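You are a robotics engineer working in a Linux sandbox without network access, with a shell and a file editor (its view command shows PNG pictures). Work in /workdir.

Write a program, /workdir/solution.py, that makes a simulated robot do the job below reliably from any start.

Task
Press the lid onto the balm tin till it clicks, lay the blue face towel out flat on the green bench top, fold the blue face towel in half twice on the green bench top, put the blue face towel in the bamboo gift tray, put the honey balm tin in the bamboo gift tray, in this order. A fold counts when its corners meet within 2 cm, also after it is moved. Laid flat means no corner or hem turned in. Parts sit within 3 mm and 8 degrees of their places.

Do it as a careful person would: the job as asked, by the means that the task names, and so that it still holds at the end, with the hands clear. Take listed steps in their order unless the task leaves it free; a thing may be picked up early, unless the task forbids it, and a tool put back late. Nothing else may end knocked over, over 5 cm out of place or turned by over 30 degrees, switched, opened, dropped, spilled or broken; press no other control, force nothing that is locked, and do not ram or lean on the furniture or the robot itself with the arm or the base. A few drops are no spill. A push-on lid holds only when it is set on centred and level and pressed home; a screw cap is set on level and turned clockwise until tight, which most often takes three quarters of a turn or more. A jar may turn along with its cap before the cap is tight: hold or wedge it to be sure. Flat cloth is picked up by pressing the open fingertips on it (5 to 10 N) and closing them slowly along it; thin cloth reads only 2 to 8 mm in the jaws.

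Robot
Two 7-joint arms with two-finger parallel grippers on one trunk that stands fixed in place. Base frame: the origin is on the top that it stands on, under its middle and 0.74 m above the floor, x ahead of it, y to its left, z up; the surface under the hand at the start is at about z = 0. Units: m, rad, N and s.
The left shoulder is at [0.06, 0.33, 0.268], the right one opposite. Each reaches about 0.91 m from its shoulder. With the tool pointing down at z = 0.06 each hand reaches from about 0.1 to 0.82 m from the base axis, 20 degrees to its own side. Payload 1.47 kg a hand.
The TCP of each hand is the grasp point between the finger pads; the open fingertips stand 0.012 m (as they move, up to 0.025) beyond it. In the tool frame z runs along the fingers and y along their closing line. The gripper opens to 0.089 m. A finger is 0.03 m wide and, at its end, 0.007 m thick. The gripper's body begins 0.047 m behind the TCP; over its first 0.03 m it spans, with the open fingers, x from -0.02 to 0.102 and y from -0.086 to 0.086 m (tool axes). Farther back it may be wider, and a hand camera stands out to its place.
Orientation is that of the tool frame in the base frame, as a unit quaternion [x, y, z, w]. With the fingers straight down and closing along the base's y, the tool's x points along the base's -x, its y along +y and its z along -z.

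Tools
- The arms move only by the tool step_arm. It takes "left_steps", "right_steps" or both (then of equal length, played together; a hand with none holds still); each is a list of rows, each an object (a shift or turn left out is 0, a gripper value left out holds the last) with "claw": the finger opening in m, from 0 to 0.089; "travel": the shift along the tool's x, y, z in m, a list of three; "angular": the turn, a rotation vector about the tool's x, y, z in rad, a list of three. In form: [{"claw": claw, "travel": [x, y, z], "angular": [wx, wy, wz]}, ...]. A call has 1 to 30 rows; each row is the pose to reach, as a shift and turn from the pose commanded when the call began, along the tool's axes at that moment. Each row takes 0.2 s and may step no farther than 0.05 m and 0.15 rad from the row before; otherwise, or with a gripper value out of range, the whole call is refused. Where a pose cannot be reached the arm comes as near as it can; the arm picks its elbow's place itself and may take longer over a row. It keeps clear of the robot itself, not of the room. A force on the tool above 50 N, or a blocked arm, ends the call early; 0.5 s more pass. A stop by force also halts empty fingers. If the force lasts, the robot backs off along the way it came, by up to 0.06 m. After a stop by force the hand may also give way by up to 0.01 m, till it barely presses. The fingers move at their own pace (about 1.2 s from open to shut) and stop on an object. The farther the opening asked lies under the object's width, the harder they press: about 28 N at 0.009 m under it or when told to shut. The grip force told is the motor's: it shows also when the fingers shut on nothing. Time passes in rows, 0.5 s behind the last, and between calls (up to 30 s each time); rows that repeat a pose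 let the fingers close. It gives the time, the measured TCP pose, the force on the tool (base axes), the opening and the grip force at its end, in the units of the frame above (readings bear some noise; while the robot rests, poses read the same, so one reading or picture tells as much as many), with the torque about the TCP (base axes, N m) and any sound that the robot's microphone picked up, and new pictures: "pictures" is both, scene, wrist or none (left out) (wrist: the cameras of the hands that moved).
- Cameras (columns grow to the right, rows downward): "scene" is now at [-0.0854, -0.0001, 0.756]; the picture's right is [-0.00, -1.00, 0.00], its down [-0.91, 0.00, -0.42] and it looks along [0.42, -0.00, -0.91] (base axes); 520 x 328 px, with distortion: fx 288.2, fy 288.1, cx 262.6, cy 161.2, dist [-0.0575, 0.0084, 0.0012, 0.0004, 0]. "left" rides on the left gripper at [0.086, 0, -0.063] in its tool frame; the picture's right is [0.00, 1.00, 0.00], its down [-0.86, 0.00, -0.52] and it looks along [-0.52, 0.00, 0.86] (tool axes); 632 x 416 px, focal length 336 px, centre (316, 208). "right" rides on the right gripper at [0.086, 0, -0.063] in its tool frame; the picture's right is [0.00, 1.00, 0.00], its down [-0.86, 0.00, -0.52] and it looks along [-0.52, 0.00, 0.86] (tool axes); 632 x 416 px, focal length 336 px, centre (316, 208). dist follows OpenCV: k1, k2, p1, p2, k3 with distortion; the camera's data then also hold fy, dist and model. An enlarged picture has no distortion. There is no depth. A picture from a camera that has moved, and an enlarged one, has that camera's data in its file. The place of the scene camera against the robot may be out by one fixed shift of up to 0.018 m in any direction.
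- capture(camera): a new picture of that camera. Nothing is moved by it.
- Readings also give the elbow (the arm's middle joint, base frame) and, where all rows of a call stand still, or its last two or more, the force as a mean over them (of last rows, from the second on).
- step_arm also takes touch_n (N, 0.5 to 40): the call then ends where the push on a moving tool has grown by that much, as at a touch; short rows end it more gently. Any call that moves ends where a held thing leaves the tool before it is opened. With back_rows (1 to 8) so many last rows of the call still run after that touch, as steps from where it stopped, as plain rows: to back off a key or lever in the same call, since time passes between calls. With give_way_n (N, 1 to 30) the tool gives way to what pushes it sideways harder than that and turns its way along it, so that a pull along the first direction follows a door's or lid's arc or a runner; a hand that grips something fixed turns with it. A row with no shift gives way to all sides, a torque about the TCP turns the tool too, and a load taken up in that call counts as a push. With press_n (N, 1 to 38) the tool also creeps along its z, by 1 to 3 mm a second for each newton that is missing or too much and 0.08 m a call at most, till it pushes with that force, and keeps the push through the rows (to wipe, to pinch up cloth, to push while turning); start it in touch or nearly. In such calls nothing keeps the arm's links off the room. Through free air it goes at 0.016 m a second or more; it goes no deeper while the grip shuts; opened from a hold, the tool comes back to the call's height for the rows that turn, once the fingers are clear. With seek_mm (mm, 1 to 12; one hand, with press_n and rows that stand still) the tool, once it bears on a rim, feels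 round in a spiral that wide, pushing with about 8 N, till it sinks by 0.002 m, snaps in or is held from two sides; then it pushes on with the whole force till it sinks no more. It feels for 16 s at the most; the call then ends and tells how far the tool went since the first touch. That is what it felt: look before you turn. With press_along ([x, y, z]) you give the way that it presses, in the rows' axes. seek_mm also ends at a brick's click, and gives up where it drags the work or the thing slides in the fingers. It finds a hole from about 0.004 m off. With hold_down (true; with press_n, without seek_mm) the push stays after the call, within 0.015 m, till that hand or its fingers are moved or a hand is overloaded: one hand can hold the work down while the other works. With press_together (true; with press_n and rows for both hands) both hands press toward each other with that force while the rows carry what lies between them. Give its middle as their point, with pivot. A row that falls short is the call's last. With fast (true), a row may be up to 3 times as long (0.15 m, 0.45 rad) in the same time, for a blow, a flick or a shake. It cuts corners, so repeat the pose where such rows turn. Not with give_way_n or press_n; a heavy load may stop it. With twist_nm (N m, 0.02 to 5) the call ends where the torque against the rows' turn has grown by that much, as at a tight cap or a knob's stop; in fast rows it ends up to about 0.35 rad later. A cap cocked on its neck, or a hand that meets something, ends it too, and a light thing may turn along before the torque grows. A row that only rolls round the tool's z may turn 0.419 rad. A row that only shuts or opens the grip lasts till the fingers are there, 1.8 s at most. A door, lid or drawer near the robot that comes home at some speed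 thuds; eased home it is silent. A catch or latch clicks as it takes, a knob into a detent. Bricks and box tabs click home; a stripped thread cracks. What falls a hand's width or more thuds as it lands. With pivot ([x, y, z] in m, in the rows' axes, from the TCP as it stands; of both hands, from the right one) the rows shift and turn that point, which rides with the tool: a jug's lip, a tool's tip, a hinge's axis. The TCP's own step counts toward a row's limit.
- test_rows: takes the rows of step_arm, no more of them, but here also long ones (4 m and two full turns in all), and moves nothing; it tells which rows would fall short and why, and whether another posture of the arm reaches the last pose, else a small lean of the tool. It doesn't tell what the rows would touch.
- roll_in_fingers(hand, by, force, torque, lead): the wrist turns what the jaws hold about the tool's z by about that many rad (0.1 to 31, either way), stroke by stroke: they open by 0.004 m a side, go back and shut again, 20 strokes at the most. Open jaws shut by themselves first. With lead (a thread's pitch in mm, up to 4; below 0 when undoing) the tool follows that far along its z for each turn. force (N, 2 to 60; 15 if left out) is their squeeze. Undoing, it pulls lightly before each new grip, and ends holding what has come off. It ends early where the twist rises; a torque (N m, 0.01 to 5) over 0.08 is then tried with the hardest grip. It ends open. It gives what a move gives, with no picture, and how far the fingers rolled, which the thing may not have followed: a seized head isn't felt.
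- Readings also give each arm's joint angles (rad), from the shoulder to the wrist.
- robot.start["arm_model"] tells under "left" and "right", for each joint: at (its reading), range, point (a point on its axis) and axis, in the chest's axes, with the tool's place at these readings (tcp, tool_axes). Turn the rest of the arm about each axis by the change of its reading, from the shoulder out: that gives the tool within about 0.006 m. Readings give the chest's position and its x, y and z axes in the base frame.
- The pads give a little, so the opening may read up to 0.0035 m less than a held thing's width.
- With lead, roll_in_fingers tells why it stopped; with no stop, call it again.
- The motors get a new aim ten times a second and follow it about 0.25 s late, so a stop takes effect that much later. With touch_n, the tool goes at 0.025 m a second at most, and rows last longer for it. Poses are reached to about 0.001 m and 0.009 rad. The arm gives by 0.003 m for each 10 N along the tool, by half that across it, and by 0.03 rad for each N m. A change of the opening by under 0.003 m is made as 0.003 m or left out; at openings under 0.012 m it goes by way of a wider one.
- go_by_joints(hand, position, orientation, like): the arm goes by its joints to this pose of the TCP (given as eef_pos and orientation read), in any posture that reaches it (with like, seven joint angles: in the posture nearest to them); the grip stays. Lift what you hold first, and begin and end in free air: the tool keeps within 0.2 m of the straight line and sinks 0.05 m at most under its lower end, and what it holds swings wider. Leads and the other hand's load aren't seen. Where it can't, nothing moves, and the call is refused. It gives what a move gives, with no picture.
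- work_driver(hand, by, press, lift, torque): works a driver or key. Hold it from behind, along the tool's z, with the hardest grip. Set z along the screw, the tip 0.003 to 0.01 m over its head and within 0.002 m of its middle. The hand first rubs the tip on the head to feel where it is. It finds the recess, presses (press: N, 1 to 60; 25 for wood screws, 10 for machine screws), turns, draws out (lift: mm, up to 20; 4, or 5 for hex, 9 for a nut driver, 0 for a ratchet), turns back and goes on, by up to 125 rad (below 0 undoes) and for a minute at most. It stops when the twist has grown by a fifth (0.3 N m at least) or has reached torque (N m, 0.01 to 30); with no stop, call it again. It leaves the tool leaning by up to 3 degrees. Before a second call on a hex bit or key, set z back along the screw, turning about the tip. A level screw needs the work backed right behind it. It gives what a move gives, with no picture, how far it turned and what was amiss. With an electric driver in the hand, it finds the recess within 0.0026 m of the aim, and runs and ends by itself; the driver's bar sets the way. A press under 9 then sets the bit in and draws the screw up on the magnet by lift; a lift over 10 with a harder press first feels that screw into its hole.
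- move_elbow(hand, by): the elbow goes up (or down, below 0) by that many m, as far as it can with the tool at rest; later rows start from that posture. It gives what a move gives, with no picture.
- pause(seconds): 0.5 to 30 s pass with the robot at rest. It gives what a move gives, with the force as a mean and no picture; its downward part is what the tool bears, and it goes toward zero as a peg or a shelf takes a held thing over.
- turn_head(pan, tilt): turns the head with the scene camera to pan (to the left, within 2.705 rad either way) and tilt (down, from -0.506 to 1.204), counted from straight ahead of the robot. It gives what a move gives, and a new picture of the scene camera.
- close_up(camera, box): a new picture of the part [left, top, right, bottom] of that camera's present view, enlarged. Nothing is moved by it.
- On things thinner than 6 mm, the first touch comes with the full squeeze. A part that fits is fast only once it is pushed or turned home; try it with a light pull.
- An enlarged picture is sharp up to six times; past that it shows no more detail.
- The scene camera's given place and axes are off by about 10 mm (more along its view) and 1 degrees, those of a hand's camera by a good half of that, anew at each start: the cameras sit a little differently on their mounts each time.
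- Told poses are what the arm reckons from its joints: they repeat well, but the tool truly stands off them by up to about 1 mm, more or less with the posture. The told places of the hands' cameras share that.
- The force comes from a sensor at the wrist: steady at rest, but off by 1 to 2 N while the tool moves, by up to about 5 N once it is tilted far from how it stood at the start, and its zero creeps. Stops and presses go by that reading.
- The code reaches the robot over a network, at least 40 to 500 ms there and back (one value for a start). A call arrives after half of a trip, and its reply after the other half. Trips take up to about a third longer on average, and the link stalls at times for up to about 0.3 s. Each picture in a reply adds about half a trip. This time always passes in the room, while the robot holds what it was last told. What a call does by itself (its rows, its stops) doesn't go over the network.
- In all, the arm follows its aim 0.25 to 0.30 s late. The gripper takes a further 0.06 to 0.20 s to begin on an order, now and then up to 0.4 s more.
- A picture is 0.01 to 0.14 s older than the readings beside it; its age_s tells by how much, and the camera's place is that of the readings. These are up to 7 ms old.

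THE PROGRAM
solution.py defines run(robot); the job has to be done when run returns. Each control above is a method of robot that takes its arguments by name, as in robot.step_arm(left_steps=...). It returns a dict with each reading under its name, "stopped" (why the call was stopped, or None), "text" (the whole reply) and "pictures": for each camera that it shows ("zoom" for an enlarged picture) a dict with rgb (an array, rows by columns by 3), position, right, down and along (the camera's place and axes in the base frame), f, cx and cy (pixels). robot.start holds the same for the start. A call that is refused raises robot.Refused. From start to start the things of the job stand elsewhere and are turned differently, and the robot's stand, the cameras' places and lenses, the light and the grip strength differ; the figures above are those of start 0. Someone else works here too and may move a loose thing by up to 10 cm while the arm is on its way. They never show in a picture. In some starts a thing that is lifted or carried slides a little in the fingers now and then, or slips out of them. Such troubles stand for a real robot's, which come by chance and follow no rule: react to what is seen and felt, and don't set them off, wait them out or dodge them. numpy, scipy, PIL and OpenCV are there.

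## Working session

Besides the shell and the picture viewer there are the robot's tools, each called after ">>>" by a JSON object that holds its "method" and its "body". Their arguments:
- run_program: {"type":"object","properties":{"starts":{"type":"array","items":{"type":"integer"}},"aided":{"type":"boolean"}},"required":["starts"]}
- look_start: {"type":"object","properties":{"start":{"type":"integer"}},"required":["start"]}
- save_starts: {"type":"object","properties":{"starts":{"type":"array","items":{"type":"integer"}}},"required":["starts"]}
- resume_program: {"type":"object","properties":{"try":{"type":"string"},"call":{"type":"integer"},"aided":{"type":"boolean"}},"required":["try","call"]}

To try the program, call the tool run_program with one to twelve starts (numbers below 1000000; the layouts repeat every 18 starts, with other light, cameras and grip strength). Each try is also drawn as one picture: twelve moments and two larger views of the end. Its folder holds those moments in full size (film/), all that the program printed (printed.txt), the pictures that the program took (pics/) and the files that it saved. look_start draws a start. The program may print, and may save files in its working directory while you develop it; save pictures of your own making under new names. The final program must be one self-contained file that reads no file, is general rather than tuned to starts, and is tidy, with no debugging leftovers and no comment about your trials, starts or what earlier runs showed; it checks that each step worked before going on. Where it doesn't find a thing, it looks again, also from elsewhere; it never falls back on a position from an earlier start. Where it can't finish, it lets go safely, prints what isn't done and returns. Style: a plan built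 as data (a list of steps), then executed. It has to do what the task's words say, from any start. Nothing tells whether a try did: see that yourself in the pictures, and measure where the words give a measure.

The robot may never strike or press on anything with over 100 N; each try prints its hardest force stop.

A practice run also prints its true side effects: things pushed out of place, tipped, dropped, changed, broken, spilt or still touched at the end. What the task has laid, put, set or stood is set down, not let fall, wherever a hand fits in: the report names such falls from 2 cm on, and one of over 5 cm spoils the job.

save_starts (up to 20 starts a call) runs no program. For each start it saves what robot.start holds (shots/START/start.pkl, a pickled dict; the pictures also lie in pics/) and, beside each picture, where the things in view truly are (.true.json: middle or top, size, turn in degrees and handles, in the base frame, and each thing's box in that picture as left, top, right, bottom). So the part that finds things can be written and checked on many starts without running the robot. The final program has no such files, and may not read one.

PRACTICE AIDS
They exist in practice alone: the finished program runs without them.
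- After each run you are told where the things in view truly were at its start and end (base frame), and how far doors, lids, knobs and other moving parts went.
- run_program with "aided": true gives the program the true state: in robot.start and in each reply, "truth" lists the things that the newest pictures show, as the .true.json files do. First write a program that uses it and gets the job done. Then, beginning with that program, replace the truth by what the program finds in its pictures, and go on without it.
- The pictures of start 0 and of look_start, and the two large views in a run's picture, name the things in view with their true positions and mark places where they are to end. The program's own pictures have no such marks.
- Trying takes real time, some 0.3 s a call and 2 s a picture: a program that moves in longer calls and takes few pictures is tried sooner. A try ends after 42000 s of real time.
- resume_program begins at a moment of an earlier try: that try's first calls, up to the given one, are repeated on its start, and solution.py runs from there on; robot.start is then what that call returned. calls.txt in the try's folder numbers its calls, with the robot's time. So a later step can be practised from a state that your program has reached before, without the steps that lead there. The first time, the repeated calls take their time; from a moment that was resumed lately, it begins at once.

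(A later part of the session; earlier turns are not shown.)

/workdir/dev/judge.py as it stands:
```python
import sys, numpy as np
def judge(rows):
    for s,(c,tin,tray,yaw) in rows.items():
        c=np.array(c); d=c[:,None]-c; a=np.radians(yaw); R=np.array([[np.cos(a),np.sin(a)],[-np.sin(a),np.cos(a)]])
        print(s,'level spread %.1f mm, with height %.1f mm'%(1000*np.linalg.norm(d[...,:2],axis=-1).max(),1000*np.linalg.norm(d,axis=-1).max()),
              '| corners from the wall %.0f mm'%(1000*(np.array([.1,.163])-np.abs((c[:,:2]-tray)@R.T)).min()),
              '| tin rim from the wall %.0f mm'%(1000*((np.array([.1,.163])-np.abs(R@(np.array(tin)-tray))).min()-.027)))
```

View /workdir/runs/081_start452/film.png

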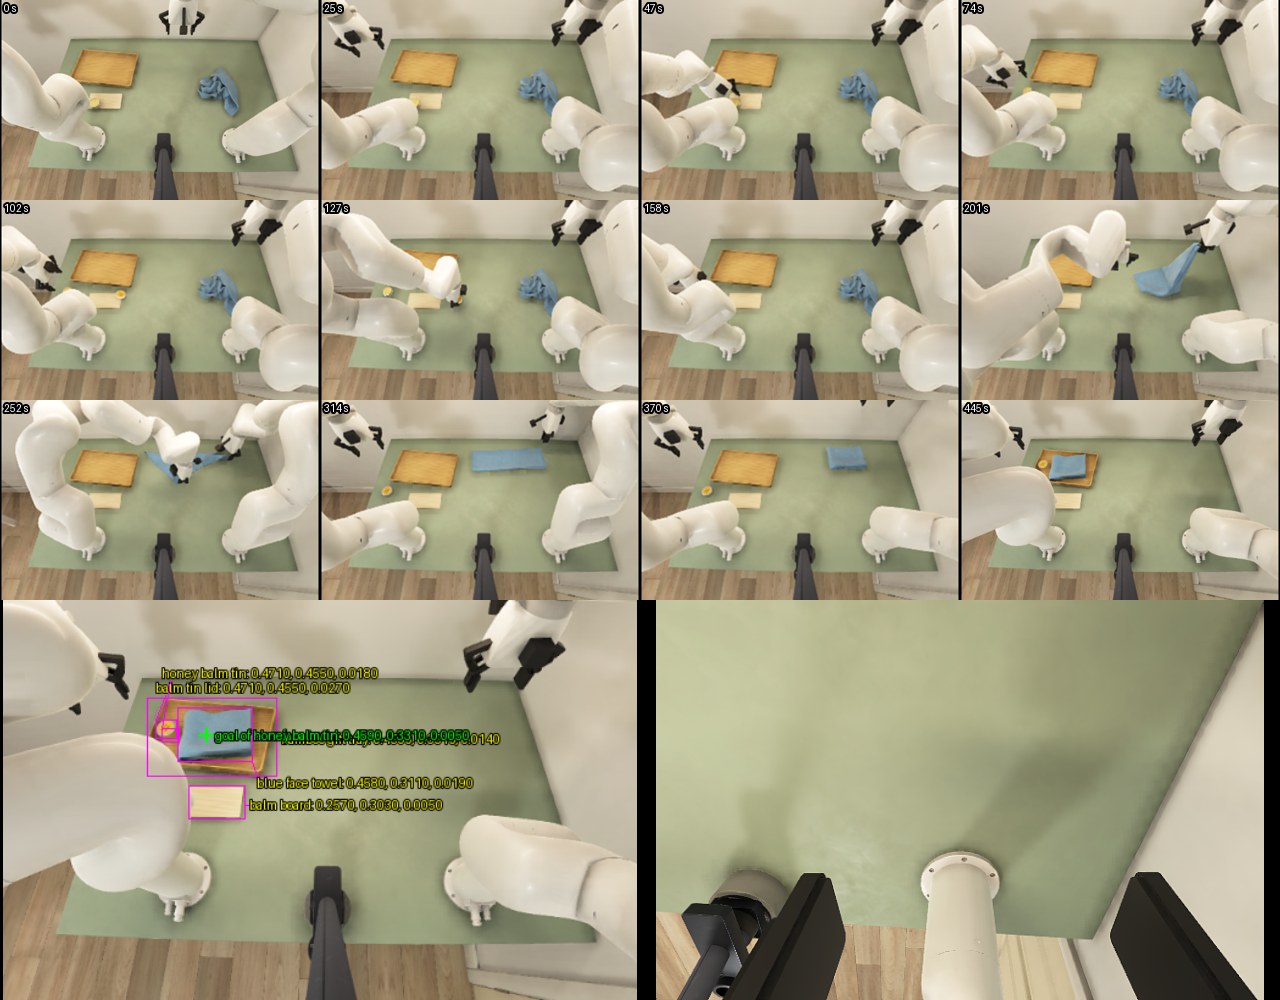

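>>> {"method": "run_program", "body": {"starts": [462,463,464,465,466,467,476,480,482,483,474,485]}}

```text
start 462: the program ran to its end; ended at 445 s after 222 calls; force stops 0; side effects: none; picture: runs/082_start462/film.png
truly, at the start (base frame, m): balm tin lid middle [0.12, 0.561, 0.006], turned 43.0 degrees; blue face towel middle [0.375, -0.255, 0.02], its own corners [[0.374, -0.146, 0.01], [0.455, -0.2, 0.003], [0.439, -0.216, 0.016], [0.223, -0.299, 0.004]], 27% lying open; green bench top top [0.265, 0.105, 0.0], turned -90.0 degrees; bamboo gift tray inside top [0.427, 0.402, 0.005], turned -7.0 degrees; honey balm tin middle [0.205, 0.326, 0.022], turned 46.0 degrees
truly, at the end (base frame, m): balm tin lid middle [0.441, 0.527, 0.027], turned 50.0 degrees; blue face towel middle [0.419, 0.382, 0.018], its own corners [[0.473, 0.275, 0.02], [0.47, 0.274, 0.03], [0.466, 0.271, 0.009], [0.463, 0.272, 0.016]], 24% lying open; green bench top top [0.265, 0.105, 0.0], turned -90.0 degrees; bamboo gift tray inside top [0.427, 0.402, 0.005], turned -7.0 degrees; honey balm tin middle [0.441, 0.527, 0.018], turned 122.0 degrees; bamboo gift tray middle [0.427, 0.402, 0.014], turned -7.0 degrees; balm board middle [0.206, 0.393, 0.005], turned -90.0 degrees
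find the bench's edges and the tray
stand the tin on the bench
set the lid on the tin
press the lid till it clicks
set the tin out of the towel's way
lay the towel out flat
lay the towel out flat
lay the towel out flat
fold the towel in half
fold the towel in half again
put the towel in the tray
put the tin in the tray
take the hands clear
The job is done.

start 463: the program ran to its end; ended at 763 s after 336 calls; force stops 0; side effects: none; picture: runs/082_start463/film.png
truly, at the start (base frame, m): balm tin lid middle [0.139, 0.221, 0.006], turned -169.0 degrees; blue face towel middle [0.412, -0.351, 0.021], its own corners [[0.415, -0.245, 0.018], [0.496, -0.298, 0.003], [0.472, -0.309, 0.01], [0.261, -0.392, 0.003]], 26% lying open; green bench top top [0.315, -0.095, 0.0], turned -90.0 degrees; bamboo gift tray inside top [0.448, 0.195, 0.005], turned 0.0 degrees; honey balm tin middle [0.226, 0.119, 0.022], turned 172.0 degrees; bamboo gift tray middle [0.448, 0.195, 0.014], turned 0.0 degrees; balm board middle [0.257, 0.2, 0.005], turned -90.0 degrees
truly, at the end (base frame, m): balm tin lid middle [0.449, 0.32, 0.027], turned 111.0 degrees; blue face towel middle [0.451, 0.173, 0.019], its own corners [[0.54, 0.09, 0.02], [0.531, 0.091, 0.032], [0.533, 0.085, 0.01], [0.536, 0.093, 0.014]], 24% lying open; green bench top top [0.315, -0.095, 0.0], turned -90.0 degrees; bamboo gift tray inside top [0.448, 0.195, 0.005], turned 0.0 degrees; honey balm tin middle [0.449, 0.32, 0.018], turned 166.0 degrees; bamboo gift tray middle [0.448, 0.195, 0.014], turned 0.0 degrees; balm board middle [0.257, 0.2, 0.005], turned -90.0 degrees
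find the bench's edges and the tray
stand the tin on the bench
set the lid on the tin
press the lid till it clicks
set the tin out of the towel's way
lay the towel out flat
lay the towel out flat
fold the towel in half
fold the towel in half again
lay the towel out flat
  trouble: stopped in row 7 (right hand): the held thing left the tool; the commanded pose is now the measured one
lay the towel out flat
lay the towel out flat
lay the towel out flat
lay the towel out flat
lay the towel out flat
fold the towel in half
fold the towel in half again
put the towel in the tray
put the tin in the tray
take the hands clear
The job is done.

start 464: the program ran to its end; ended at 435 s after 202 calls; force stops 0; side effects: none; picture: runs/082_start464/film.png
truly, at the start (base frame, m): balm tin lid middle [0.228, 0.438, 0.013], turned 104.0 degrees; blue face towel middle [0.334, -0.19, 0.02], its own corners [[0.341, -0.083, 0.013], [0.421, -0.135, 0.003], [0.396, -0.147, 0.009], [0.185, -0.214, 0.004]], 26% lying open; green bench top top [0.264, 0.055, 0.0], turned -90.0 degrees; bamboo gift tray inside top [0.401, 0.386, 0.005], turned -2.0 degrees; honey balm tin middle [0.24, 0.268, 0.022], turned 95.0 degrees; bamboo gift tray middle [0.401, 0.386, 0.014], turned -2.0 degrees; balm board middle [0.207, 0.35, 0.005], turned -90.0 degrees
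truly, at the end (base frame, m): balm tin lid middle [0.405, 0.509, 0.027], turned -156.0 degrees; blue face towel middle [0.402, 0.367, 0.018], its own corners [[0.481, 0.273, 0.02], [0.477, 0.27, 0.032], [0.48, 0.279, 0.009], [0.479, 0.276, 0.015]], 25% lying open; green bench top top [0.264, 0.055, 0.0], turned -90.0 degrees; bamboo gift tray inside top [0.401, 0.386, 0.005], turned -2.0 degrees; honey balm tin middle [0.405, 0.509, 0.018], turned -45.0 degrees; bamboo gift tray middle [0.401, 0.386, 0.014], turned -2.0 degrees; balm board middle [0.207, 0.35, 0.005], turned -90.0 degrees
find the bench's edges and the tray
stand the tin on the bench
set the lid on the tin
press the lid till it clicks
set the tin out of the towel's way
lay the towel out flat
lay the towel out flat
lay the towel out flat
fold the towel in half
fold the towel in half again
put the towel in the tray
put the tin in the tray
take the hands clear
The job is done.

start 465: the program ran to its end; ended at 455 s after 195 calls; force stops 0; side effects: none; picture: runs/082_start465/film.png
truly, at the start (base frame, m): balm tin lid middle [0.133, 0.201, 0.006], turned -60.0 degrees; blue face towel middle [0.35, -0.221, 0.02], its own corners [[0.37, -0.114, 0.006], [0.442, -0.178, 0.003], [0.421, -0.19, 0.009], [0.205, -0.217, 0.003]], 26% lying open; green bench top top [0.265, 0.055, 0.0], turned -90.0 degrees; bamboo gift tray inside top [0.392, 0.381, 0.005], turned 2.0 degrees; honey balm tin middle [0.235, 0.281, 0.022], turned -80.0 degrees; bamboo gift tray middle [0.392, 0.381, 0.014], turned 2.0 degrees; balm board middle [0.207, 0.35, 0.005], turned -90.0 degrees
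truly, at the end (base frame, m): balm tin lid middle [0.386, 0.495, 0.027], turned 121.0 degrees; blue face towel middle [0.393, 0.354, 0.018], its own corners [[0.473, 0.26, 0.02], [0.467, 0.256, 0.029], [0.469, 0.267, 0.008], [0.465, 0.259, 0.014]], 24% lying open; green bench top top [0.265, 0.055, 0.0], turned -90.0 degrees; bamboo gift tray inside top [0.392, 0.381, 0.005], turned 2.0 degrees; honey balm tin middle [0.386, 0.495, 0.018], turned 98.0 degrees; bamboo gift tray middle [0.392, 0.381, 0.014], turned 2.0 degrees; balm board middle [0.207, 0.35, 0.005], turned -90.0 degrees
find the bench's edges and the tray
stand the tin on the bench
set the lid on the tin
press the lid till it clicks
set the tin out of the towel's way
lay the towel out flat
lay the towel out flat
lay the towel out flat
fold the towel in half
fold the towel in half again
put the towel in the tray
put the tin in the tray
take the hands clear
The job is done.

start 466: the program ran to its end; ended at 395 s after 206 calls; force stops 0; side effects: none; picture: runs/082_start466/film.png
truly, at the start (base frame, m): balm tin lid middle [0.216, 0.497, 0.011], turned 144.0 degrees; blue face towel middle [0.455, -0.187, 0.02], its own corners [[0.449, -0.077, 0.008], [0.534, -0.125, 0.003], [0.518, -0.144, 0.022], [0.303, -0.235, 0.004]], 26% lying open; green bench top top [0.314, 0.105, 0.0], turned -90.0 degrees; bamboo gift tray inside top [0.473, 0.421, 0.005], turned -9.0 degrees; honey balm tin middle [0.29, 0.346, 0.022], turned -84.0 degrees
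truly, at the end (base frame, m): balm tin lid middle [0.495, 0.533, 0.027], turned 158.0 degrees; blue face towel middle [0.477, 0.395, 0.018], its own corners [[0.537, 0.292, 0.033], [0.54, 0.29, 0.022], [0.54, 0.293, 0.014], [0.54, 0.295, 0.008]], 25% lying open; green bench top top [0.314, 0.105, 0.0], turned -90.0 degrees; bamboo gift tray inside top [0.473, 0.421, 0.005], turned -9.0 degrees; honey balm tin middle [0.495, 0.533, 0.018], turned 61.0 degrees; bamboo gift tray middle [0.473, 0.421, 0.014], turned -9.0 degrees; balm board middle [0.257, 0.4, 0.005], turned -90.0 degrees
find the bench's edges and the tray
stand the tin on the bench
set the lid on the tin
press the lid till it clicks
set the tin out of the towel's way
lay the towel out flat
lay the towel out flat
fold the towel in half
fold the towel in half again
put the towel in the tray
put the tin in the tray
take the hands clear
The job is done.

start 467: the program ran to its end; ended at 471 s after 230 calls; force stops 0; side effects: none; picture: runs/082_start467/film.png
truly, at the start (base frame, m): balm tin lid middle [0.201, 0.381, 0.012], turned 117.0 degrees; blue face towel middle [0.366, -0.21, 0.021], its own corners [[0.373, -0.101, 0.01], [0.453, -0.156, 0.003], [0.432, -0.176, 0.01], [0.218, -0.235, 0.003]], 25% lying open; green bench top top [0.315, 0.105, 0.0], turned -90.0 degrees; bamboo gift tray inside top [0.465, 0.388, 0.005], turned 5.0 degrees; honey balm tin middle [0.292, 0.317, 0.022], turned 146.0 degrees
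truly, at the end (base frame, m): balm tin lid middle [0.459, 0.51, 0.027], turned -169.0 degrees; blue face towel middle [0.476, 0.37, 0.018], its own corners [[0.564, 0.281, 0.02], [0.56, 0.279, 0.032], [0.561, 0.289, 0.008], [0.561, 0.285, 0.014]], 25% lying open; green bench top top [0.315, 0.105, 0.0], turned -90.0 degrees; bamboo gift tray inside top [0.465, 0.388, 0.005], turned 5.0 degrees; honey balm tin middle [0.459, 0.51, 0.018], turned -86.0 degrees; balm board middle [0.257, 0.4, 0.005], turned -90.0 degrees; bamboo gift tray middle [0.465, 0.388, 0.014], turned 5.0 degrees
find the bench's edges and the tray
stand the tin on the bench
set the lid on the tin
press the lid till it clicks
set the tin out of the towel's way
lay the towel out flat
lay the towel out flat
lay the towel out flat
fold the towel in half
fold the towel in half again
put the towel in the tray
put the tin in the tray
take the hands clear
The job is done.

start 476: the program ran to its end; ended at 807 s after 321 calls; force stops 0; side effects: none; picture: runs/082_start476/film.png
truly, at the start (base frame, m): balm tin lid middle [-0.006, 0.209, 0.006], turned 130.0 degrees; blue face towel middle [0.296, -0.32, 0.021], its own corners [[0.267, -0.212, 0.003], [0.364, -0.243, 0.003], [0.333, -0.261, 0.011], [0.166, -0.358, 0.014]], 26% lying open; green bench top top [0.215, -0.095, 0.0], turned -90.0 degrees; bamboo gift tray inside top [0.373, 0.223, 0.005], turned -2.0 degrees; honey balm tin middle [0.194, 0.184, 0.022], turned -73.0 degrees; bamboo gift tray middle [0.373, 0.223, 0.014], turned -2.0 degrees; balm board middle [0.157, 0.2, 0.005], turned -90.0 degrees
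truly, at the end (base frame, m): balm tin lid middle [0.379, 0.346, 0.027], turned -49.0 degrees; blue face towel middle [0.377, 0.201, 0.018], its own corners [[0.461, 0.113, 0.022], [0.456, 0.111, 0.033], [0.456, 0.116, 0.008], [0.457, 0.113, 0.016]], 25% lying open; green bench top top [0.215, -0.095, 0.0], turned -90.0 degrees; bamboo gift tray inside top [0.373, 0.223, 0.005], turned -2.0 degrees; honey balm tin middle [0.379, 0.346, 0.018], turned 28.0 degrees; bamboo gift tray middle [0.373, 0.223, 0.014], turned -2.0 degrees; balm board middle [0.157, 0.2, 0.005], turned -90.0 degrees
find the bench's edges and the tray
stand the tin on the bench
set the lid on the tin
press the lid till it clicks
set the tin out of the towel's way
lay the towel out flat
lay the towel out flat
lay the towel out flat
lay the towel out flat
lay the towel out flat
lay the towel out flat
fold the towel in half
fold the towel in half again
put the towel in the tray
put the tin in the tray
take the hands clear
The job is done.

start 480: the program ran to its end; ended at 433 s after 236 calls; force stops 0; side effects: none; picture: runs/082_start480/film.png
truly, at the start (base frame, m): balm tin lid middle [0.12, 0.561, 0.006], turned 43.0 degrees; blue face towel middle [0.375, -0.255, 0.02], its own corners [[0.374, -0.146, 0.01], [0.455, -0.2, 0.003], [0.439, -0.216, 0.016], [0.223, -0.299, 0.004]], 27% lying open; green bench top top [0.265, 0.105, 0.0], turned -90.0 degrees; bamboo gift tray inside top [0.427, 0.402, 0.005], turned -7.0 degrees; honey balm tin middle [0.205, 0.326, 0.022], turned 46.0 degrees
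truly, at the end (base frame, m): balm tin lid middle [0.445, 0.515, 0.027], turned -61.0 degrees; blue face towel middle [0.426, 0.378, 0.018], its own corners [[0.493, 0.275, 0.022], [0.49, 0.274, 0.031], [0.495, 0.285, 0.008], [0.49, 0.276, 0.015]], 25% lying open; green bench top top [0.265, 0.105, 0.0], turned -90.0 degrees; bamboo gift tray inside top [0.427, 0.402, 0.005], turned -8.0 degrees; honey balm tin middle [0.445, 0.515, 0.018], turned 54.0 degrees; bamboo gift tray middle [0.427, 0.402, 0.014], turned -8.0 degrees; balm board middle [0.207, 0.399, 0.005], turned -90.0 degrees
find the bench's edges and the tray
stand the tin on the bench
set the lid on the tin
press the lid till it clicks
set the tin out of the towel's way
lay the towel out flat
lay the towel out flat
lay the towel out flat
fold the towel in half
fold the towel in half again
put the towel in the tray
put the tin in the tray
take the hands clear
The job is done.

start 482: the program ran to its end; ended at 378 s after 193 calls; force stops 0; side effects: none; picture: runs/082_start482/film.png
truly, at the start (base frame, m): balm tin lid middle [0.228, 0.438, 0.013], turned 104.0 degrees; blue face towel middle [0.334, -0.19, 0.02], its own corners [[0.341, -0.083, 0.013], [0.421, -0.135, 0.003], [0.396, -0.147, 0.009], [0.185, -0.214, 0.004]], 26% lying open; green bench top top [0.265, 0.055, 0.0], turned -90.0 degrees; bamboo gift tray inside top [0.401, 0.386, 0.005], turned -2.0 degrees; honey balm tin middle [0.24, 0.268, 0.022], turned 95.0 degrees
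truly, at the end (base frame, m): balm tin lid middle [0.406, 0.513, 0.027], turned 10.0 degrees; blue face towel middle [0.405, 0.369, 0.018], its own corners [[0.484, 0.272, 0.032], [0.482, 0.274, 0.02], [0.478, 0.278, 0.014], [0.485, 0.283, 0.009]], 24% lying open; green bench top top [0.265, 0.055, 0.0], turned -90.0 degrees; bamboo gift tray inside top [0.401, 0.386, 0.005], turned -2.0 degrees; honey balm tin middle [0.406, 0.513, 0.018], turned 167.0 degrees; bamboo gift tray middle [0.401, 0.386, 0.014], turned -2.0 degrees; balm board middle [0.204, 0.35, 0.005], turned -88.0 degrees
find the bench's edges and the tray
stand the tin on the bench
set the lid on the tin
  trouble: the left hand holds neither tin nor lid
set the lid on the tin
press the lid till it clicks
set the tin out of the towel's way
lay the towel out flat
lay the towel out flat
fold the towel in half
fold the towel in half again
put the towel in the tray
put the tin in the tray
take the hands clear
The job is done.

start 483: the program ran to its end; ended at 585 s after 261 calls; force stops 0; side effects: none; picture: runs/082_start483/film.png
truly, at the start (base frame, m): balm tin lid middle [0.133, 0.201, 0.006], turned -60.0 degrees; blue face towel middle [0.35, -0.221, 0.02], its own corners [[0.37, -0.114, 0.006], [0.442, -0.178, 0.003], [0.421, -0.19, 0.009], [0.205, -0.217, 0.003]], 26% lying open; green bench top top [0.265, 0.055, 0.0], turned -90.0 degrees; bamboo gift tray inside top [0.392, 0.381, 0.005], turned 2.0 degrees; honey balm tin middle [0.235, 0.281, 0.022], turned -80.0 degrees; bamboo gift tray middle [0.392, 0.381, 0.014], turned 2.0 degrees; balm board middle [0.207, 0.35, 0.005], turned -90.0 degrees
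truly, at the end (base frame, m): balm tin lid middle [0.394, 0.501, 0.027], turned 119.0 degrees; blue face towel middle [0.4, 0.358, 0.019], its own corners [[0.48, 0.266, 0.016], [0.476, 0.267, 0.01], [0.473, 0.268, 0.029], [0.478, 0.267, 0.022]], 24% lying open; green bench top top [0.265, 0.055, 0.0], turned -90.0 degrees; bamboo gift tray inside top [0.392, 0.381, 0.005], turned 2.0 degrees; honey balm tin middle [0.394, 0.501, 0.018], turned 81.0 degrees; bamboo gift tray middle [0.392, 0.381, 0.014], turned 2.0 degrees; balm board middle [0.207, 0.35, 0.005], turned -90.0 degrees
find the bench's edges and the tray
stand the tin on the bench
set the lid on the tin
press the lid till it clicks
set the tin out of the towel's way
lay the towel out flat
lay the towel out flat
fold the towel in half
fold the towel in half again
lay the towel out flat
  trouble: stopped in row 3 (right hand): the held thing left the tool; the commanded pose is now the measured one
lay the towel out flat
lay the towel out flat
fold the towel in half
fold the towel in half again
put the towel in the tray
put the tin in the tray
take the hands clear
The job is done.

start 474: the program ran to its end; ended at 620 s after 286 calls; force stops 0; side effects: none; picture: runs/082_start474/film.png
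truly, at the start (base frame, m): balm tin lid middle [0.065, 0.177, 0.006], turned -65.0 degrees; blue face towel middle [0.399, -0.428, 0.021], its own corners [[0.403, -0.318, 0.02], [0.484, -0.372, 0.003], [0.468, -0.394, 0.016], [0.244, -0.464, 0.003]], 27% lying open; green bench top top [0.315, -0.195, 0.0], turned -90.0 degrees; bamboo gift tray inside top [0.475, 0.096, 0.005], turned -4.0 degrees; honey balm tin middle [0.29, -0.011, 0.021], turned -138.0 degrees; bamboo gift tray middle [0.475, 0.096, 0.014], turned -4.0 degrees; balm board middle [0.241, 0.071, 0.005], turned -78.0 degrees
truly, at the end (base frame, m): balm tin lid middle [0.483, 0.218, 0.027], turned -106.0 degrees; blue face towel middle [0.472, 0.078, 0.018], its own corners [[0.545, -0.014, 0.008], [0.545, -0.017, 0.016], [0.548, -0.021, 0.022], [0.541, -0.016, 0.034]], 25% lying open; green bench top top [0.315, -0.195, 0.0], turned -90.0 degrees; bamboo gift tray inside top [0.475, 0.096, 0.005], turned -4.0 degrees; honey balm tin middle [0.483, 0.218, 0.018], turned -164.0 degrees
find the bench's edges and the tray
stand the tin on the bench
set the lid on the tin
  trouble: the left hand holds neither tin nor lid
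set the lid on the tin
press the lid till it clicks
set the tin out of the towel's way
lay the towel out flat
lay the towel out flat
lay the towel out flat
lay the towel out flat
lay the towel out flat
fold the towel in half
fold the towel in half again
put the towel in the tray
put the tin in the tray
take the hands clear
The job is done.

start 485: the program ran to its end; ended at 434 s after 218 calls; force stops 0; side effects: none; picture: runs/082_start485/film.png
truly, at the start (base frame, m): balm tin lid middle [0.201, 0.381, 0.012], turned 117.0 degrees; blue face towel middle [0.366, -0.21, 0.021], its own corners [[0.373, -0.101, 0.01], [0.453, -0.156, 0.003], [0.432, -0.176, 0.01], [0.218, -0.235, 0.003]], 25% lying open; green bench top top [0.315, 0.105, 0.0], turned -90.0 degrees; bamboo gift tray inside top [0.465, 0.388, 0.005], turned 5.0 degrees; honey balm tin middle [0.292, 0.317, 0.022], turned 146.0 degrees; balm board middle [0.257, 0.4, 0.005], turned -90.0 degrees
truly, at the end (base frame, m): balm tin lid middle [0.457, 0.512, 0.027], turned 124.0 degrees; blue face towel middle [0.473, 0.37, 0.018], its own corners [[0.56, 0.287, 0.03], [0.565, 0.291, 0.023], [0.563, 0.287, 0.015], [0.561, 0.299, 0.008]], 25% lying open; green bench top top [0.315, 0.105, 0.0], turned -90.0 degrees; bamboo gift tray inside top [0.465, 0.388, 0.005], turned 5.0 degrees; honey balm tin middle [0.457, 0.512, 0.018], turned -154.0 degrees; balm board middle [0.257, 0.4, 0.005], turned -90.0 degrees; bamboo gift tray middle [0.465, 0.388, 0.014], turned 5.0 degrees
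find the bench's edges and the tray
stand the tin on the bench
set the lid on the tin
  trouble: stopped in row 14 (left hand): the held thing left the tool; the commanded pose is now the measured one
set the lid on the tin
press the lid till it clicks
set the tin out of the towel's way
lay the towel out flat
lay the towel out flat
fold the towel in half
fold the towel in half again
put the towel in the tray
put the tin in the tray
take the hands clear
The job is done.
```

```bash
cd /workdir && python3 - <<'EOF'
exec(open('/workdir/dev/judge.py').read())
judge({
462:([[0.473,0.275,0.02],[0.47,0.274,0.03],[0.466,0.271,0.009],[0.463,0.272,0.016]],[0.441,0.527],[0.427,0.402],-7),
463:([[0.54,0.09,0.02],[0.531,0.091,0.032],[0.533,0.085,0.01],[0.536,0.093,0.014]],[0.449,0.32],[0.448,0.195],0),
464:([[0.481,0.273,0.02],[0.477,0.27,0.032],[0.48,0.279,0.009],[0.479,0.276,0.015]],[0.405,0.509],[0.401,0.386],-2),
465:([[0.473,0.26,0.02],[0.467,0.256,0.029],[0.469,0.267,0.008],[0.465,0.259,0.014]],[0.386,0.495],[0.392,0.381],2),
466:([[0.537,0.292,0.033],[0.54,0.29,0.022],[0.54,0.293,0.014],[0.54,0.295,0.008]],[0.495,0.533],[0.473,0.421],-9),
467:([[0.564,0.281,0.02],[0.56,0.279,0.032],[0.561,0.289,0.008],[0.561,0.285,0.014]],[0.459,0.51],[0.465,0.388],5),
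476:([[0.461,0.113,0.022],[0.456,0.111,0.033],[0.456,0.116,0.008],[0.457,0.113,0.016]],[0.379,0.346],[0.373,0.223],-2),
480:([[0.493,0.275,0.022],[0.49,0.274,0.031],[0.495,0.285,0.008],[0.49,0.276,0.015]],[0.445,0.515],[0.427,0.402],-8),
482:([[0.484,0.272,0.032],[0.482,0.274,0.02],[0.478,0.278,0.014],[0.485,0.283,0.009]],[0.406,0.513],[0.401,0.386],-2),
483:([[0.48,0.266,0.016],[0.476,0.267,0.01],[0.473,0.268,0.029],[0.478,0.267,0.022]],[0.394,0.501],[0.392,0.381],2),
474:([[0.545,-0.014,0.008],[0.545,-0.017,0.016],[0.548,-0.021,0.022],[0.541,-0.016,0.034]],[0.483,0.218],[0.475,0.096],-4),
485:([[0.56,0.287,0.03],[0.565,0.291,0.023],[0.563,0.287,0.015],[0.561,0.299,0.008]],[0.457,0.512],[0.465,0.388],5),
})
EOF
ls runs/082_start463/pics | grep png | tr '\n' ' '; echo; ls runs/082_start483/pics | grep png | tr '\n' ' '; echo; ls runs/082_start482/pics | grep png | tr '\n' ' '; echo; cat dev/tile.py; grep -n capture runs/082_start463/calls.txt | tr '\n' ';' | cut -c1-1500
```

```text
462 level spread 10.4 mm, with height 21.6 mm | corners from the wall 38 mm | tin rim from the wall 10 mm
463 level spread 9.1 mm, with height 22.9 mm | corners from the wall 8 mm | tin rim from the wall 11 mm
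464 level spread 9.5 mm, with height 24.9 mm | corners from the wall 16 mm | tin rim from the wall 13 mm
465 level spread 11.2 mm, with height 23.8 mm | corners from the wall 23 mm | tin rim from the wall 22 mm
466 level spread 5.0 mm, with height 25.4 mm | corners from the wall 13 mm | tin rim from the wall 22 mm
467 level spread 10.0 mm, with height 26.0 mm | corners from the wall 11 mm | tin rim from the wall 14 mm
476 level spread 5.8 mm, with height 25.5 mm | corners from the wall 8 mm | tin rim from the wall 13 mm
480 level spread 12.1 mm, with height 26.0 mm | corners from the wall 16 mm | tin rim from the wall 22 mm
482 level spread 11.0 mm, with height 25.5 mm | corners from the wall 12 mm | tin rim from the wall 9 mm
483 level spread 7.3 mm, with height 19.3 mm | corners from the wall 16 mm | tin rim from the wall 16 mm
474 level spread 8.6 mm, with height 26.4 mm | corners from the wall 19 mm | tin rim from the wall 14 mm
485 level spread 12.2 mm, with height 25.1 mm | corners from the wall 9 mm | tin rim from the wall 12 mm
000_left.png 000_right.png 000_scene.png 011_right.png 015_left.png 018_left.png 020_left.png 023_left.png 025_left.png 045_left.png 048_left.png 072_left.png 074_left.png 084_left.png 088_right.png 090_right.png 101_left.png 108_left.png 124_right.png 126_left.png 127_right.png 142_right.png 144_left.png 145_right.png 152_left.png 153_right.png 160_right.png 162_right.png 169_right.png 174_right.png 176_right.png 178_right.png 181_right.png 190_right.png 192_right.png 201_left.png 207_left.png 209_left.png 224_right.png 226_left.png 227_right.png 240_right.png 242_right.png 257_left.png 259_left.png 275_right.png 277_left.png 278_right.png 299_right.png 301_right.png 303_left.png 304_right.png 317_right.png 319_left.png 320_right.png 328_left.png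 329_right.png 336_right.png 338_right.png 344_right.png 350_right.png 353_left.png 356_right.png 369_left.png 371_left.png 373_left.png 375_left.png 385_left.png 
000_left.png 000_right.png 000_scene.png 009_right.png 014_left.png 017_left.png 019_left.png 039_left.png 042_left.png 066_left.png 068_left.png 078_left.png 081_left.png 091_left.png 095_right.png 097_right.png 108_left.png 111_left.png 126_right.png 130_left.png 131_right.png 147_right.png 149_left.png 150_right.png 157_left.png 158_right.png 165_right.png 167_right.png 174_right.png 179_right.png 182_right.png 184_right.png 186_right.png 195_right.png 197_right.png 207_left.png 209_left.png 223_right.png 226_left.png 227_right.png 241_right.png 244_left.png 245_right.png 252_left.png 253_right.png 259_right.png 262_right.png 268_right.png 273_right.png 277_left.png 279_left.png 291_left.png 293_left.png 295_left.png 297_left.png 307_left.png 
000_left.png 000_right.png 000_scene.png 018_right.png 026_left.png 028_left.png 031_left.png 051_left.png 053_left.png 062_left.png 065_left.png 067_left.png 070_left.png 093_left.png 095_left.png 106_left.png 110_right.png 113_right.png 123_left.png 129_left.png 145_right.png 147_left.png 148_right.png 163_right.png 165_left.png 166_right.png 173_left.png 174_right.png 181_right.png 183_right.png 190_right.png 195_right.png 199_left.png 201_left.png 214_left.png 216_left.png 218_left.png 221_left.png 230_left.png 
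#!/usr/bin/env python3
"""tile.py out cols files..."""
import sys, cv2, numpy as np, os
out, cols = sys.argv[1], int(sys.argv[2])
W = int(os.environ.get("W", 632)); H = int(W * 416 / 632)
ims = []
for f in sys.argv[3:]:
    im = cv2.imread(f)
    s = min(W / im.shape[1], H / im.shape[0])
    im = cv2.resize(im, None, fx=s, fy=s, interpolation=cv2.INTER_AREA if s < 1 else cv2.INTER_CUBIC)
    c = np.zeros((H, W, 3), np.uint8); c[:im.shape[0], :im.shape[1]] = im[:H, :W]
    parts = f.split("/")
    cv2.putText(c, (parts[1][:16] + " " if len(parts) > 2 else "") + os.path.basename(f)[:-4], (4, 14), 0, 0.45, (0, 0, 255), 1)
    ims.append(c)
while len(ims) % cols: ims.append(np.zeros((H, W, 3), np.uint8))
cv2.imwrite(out, np.vstack([np.hstack(ims[i:i + cols]) for i in range(0, len(ims), cols)]))
9:9 16.2 s capture;12:12 23.7 s capture;14:14 26.6 s capture;16:16 29.4 s capture;18:18 33.4 s capture;20:20 37.5 s capture;35:35 70.3 s capture;37:37 74.4 s capture;55:55 113.7 s capture;57:57 116.6 s capture;65:65 129.6 s capture;68:68 134.7 s capture;70:70 138.9 s capture;78:78 161.6 s capture;84:84 171.8 s capture;97:97 205.3 s capture;99:99 211.4 s capture;100:100 211.7 s capture;112:112 246.4 s capture;114:114 252.6 s capture;115:115 252.9 s capture;121:121 265.3 s capture;122:122 265.6 s capture;128:128 279.7 s capture;130:130 284.3 s capture;136:136 297.9 s capture;141:141 305.7 s capture;143:143 308.4 s capture;145:145 311.2 s capture;147:147 316.1 s capture;155:155 334.4 s capture;157:157 339.3 s capture;165:165 361.0 s capture;170:170 378.9 s capture;172:172 384.5 s capture;185:185 419.8 s capture;187:187 425.9 s capture;188:188 426.2 s capture;200:200 457.6 s capture;202:202 462.3 s capture;215:215 492.4 s capture;217:217 498.0 s capture;232:232 536.7 s capture;234:234 544.0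 s capture;235:235 544.3 s capture;254:254 582.9 s capture;256:256 585.7 s capture;258:258 591.9 s capture;259:259 592.2 s capture;271:271 621.1 s capture;273:273 627.2 s capture;274:274 627.4 s capture;282:282 641.5 s capture;283:283 641.8 s capture;289:289 656.2 s capture;291:291 660.9 s capture;297:297 675.5 s capture;302:302 683.1 s capture;305:305 689.4 s capture;308:308 695.6 s capture;320:320 728.1 s capture;322:322 730.9 s capture;324:324 733.7 s capture;326:326 737.7 s capture;335:335 
```

```bash
cd /workdir && W=420 python3 dev/tile.py v/a.png 3 runs/082_start463/pics/{160,169,174}_right.png runs/082_start483/pics/{165,174,179}_right.png runs/082_start482/pics/{053,062,065}_left.png
```

```text
(no output)
```

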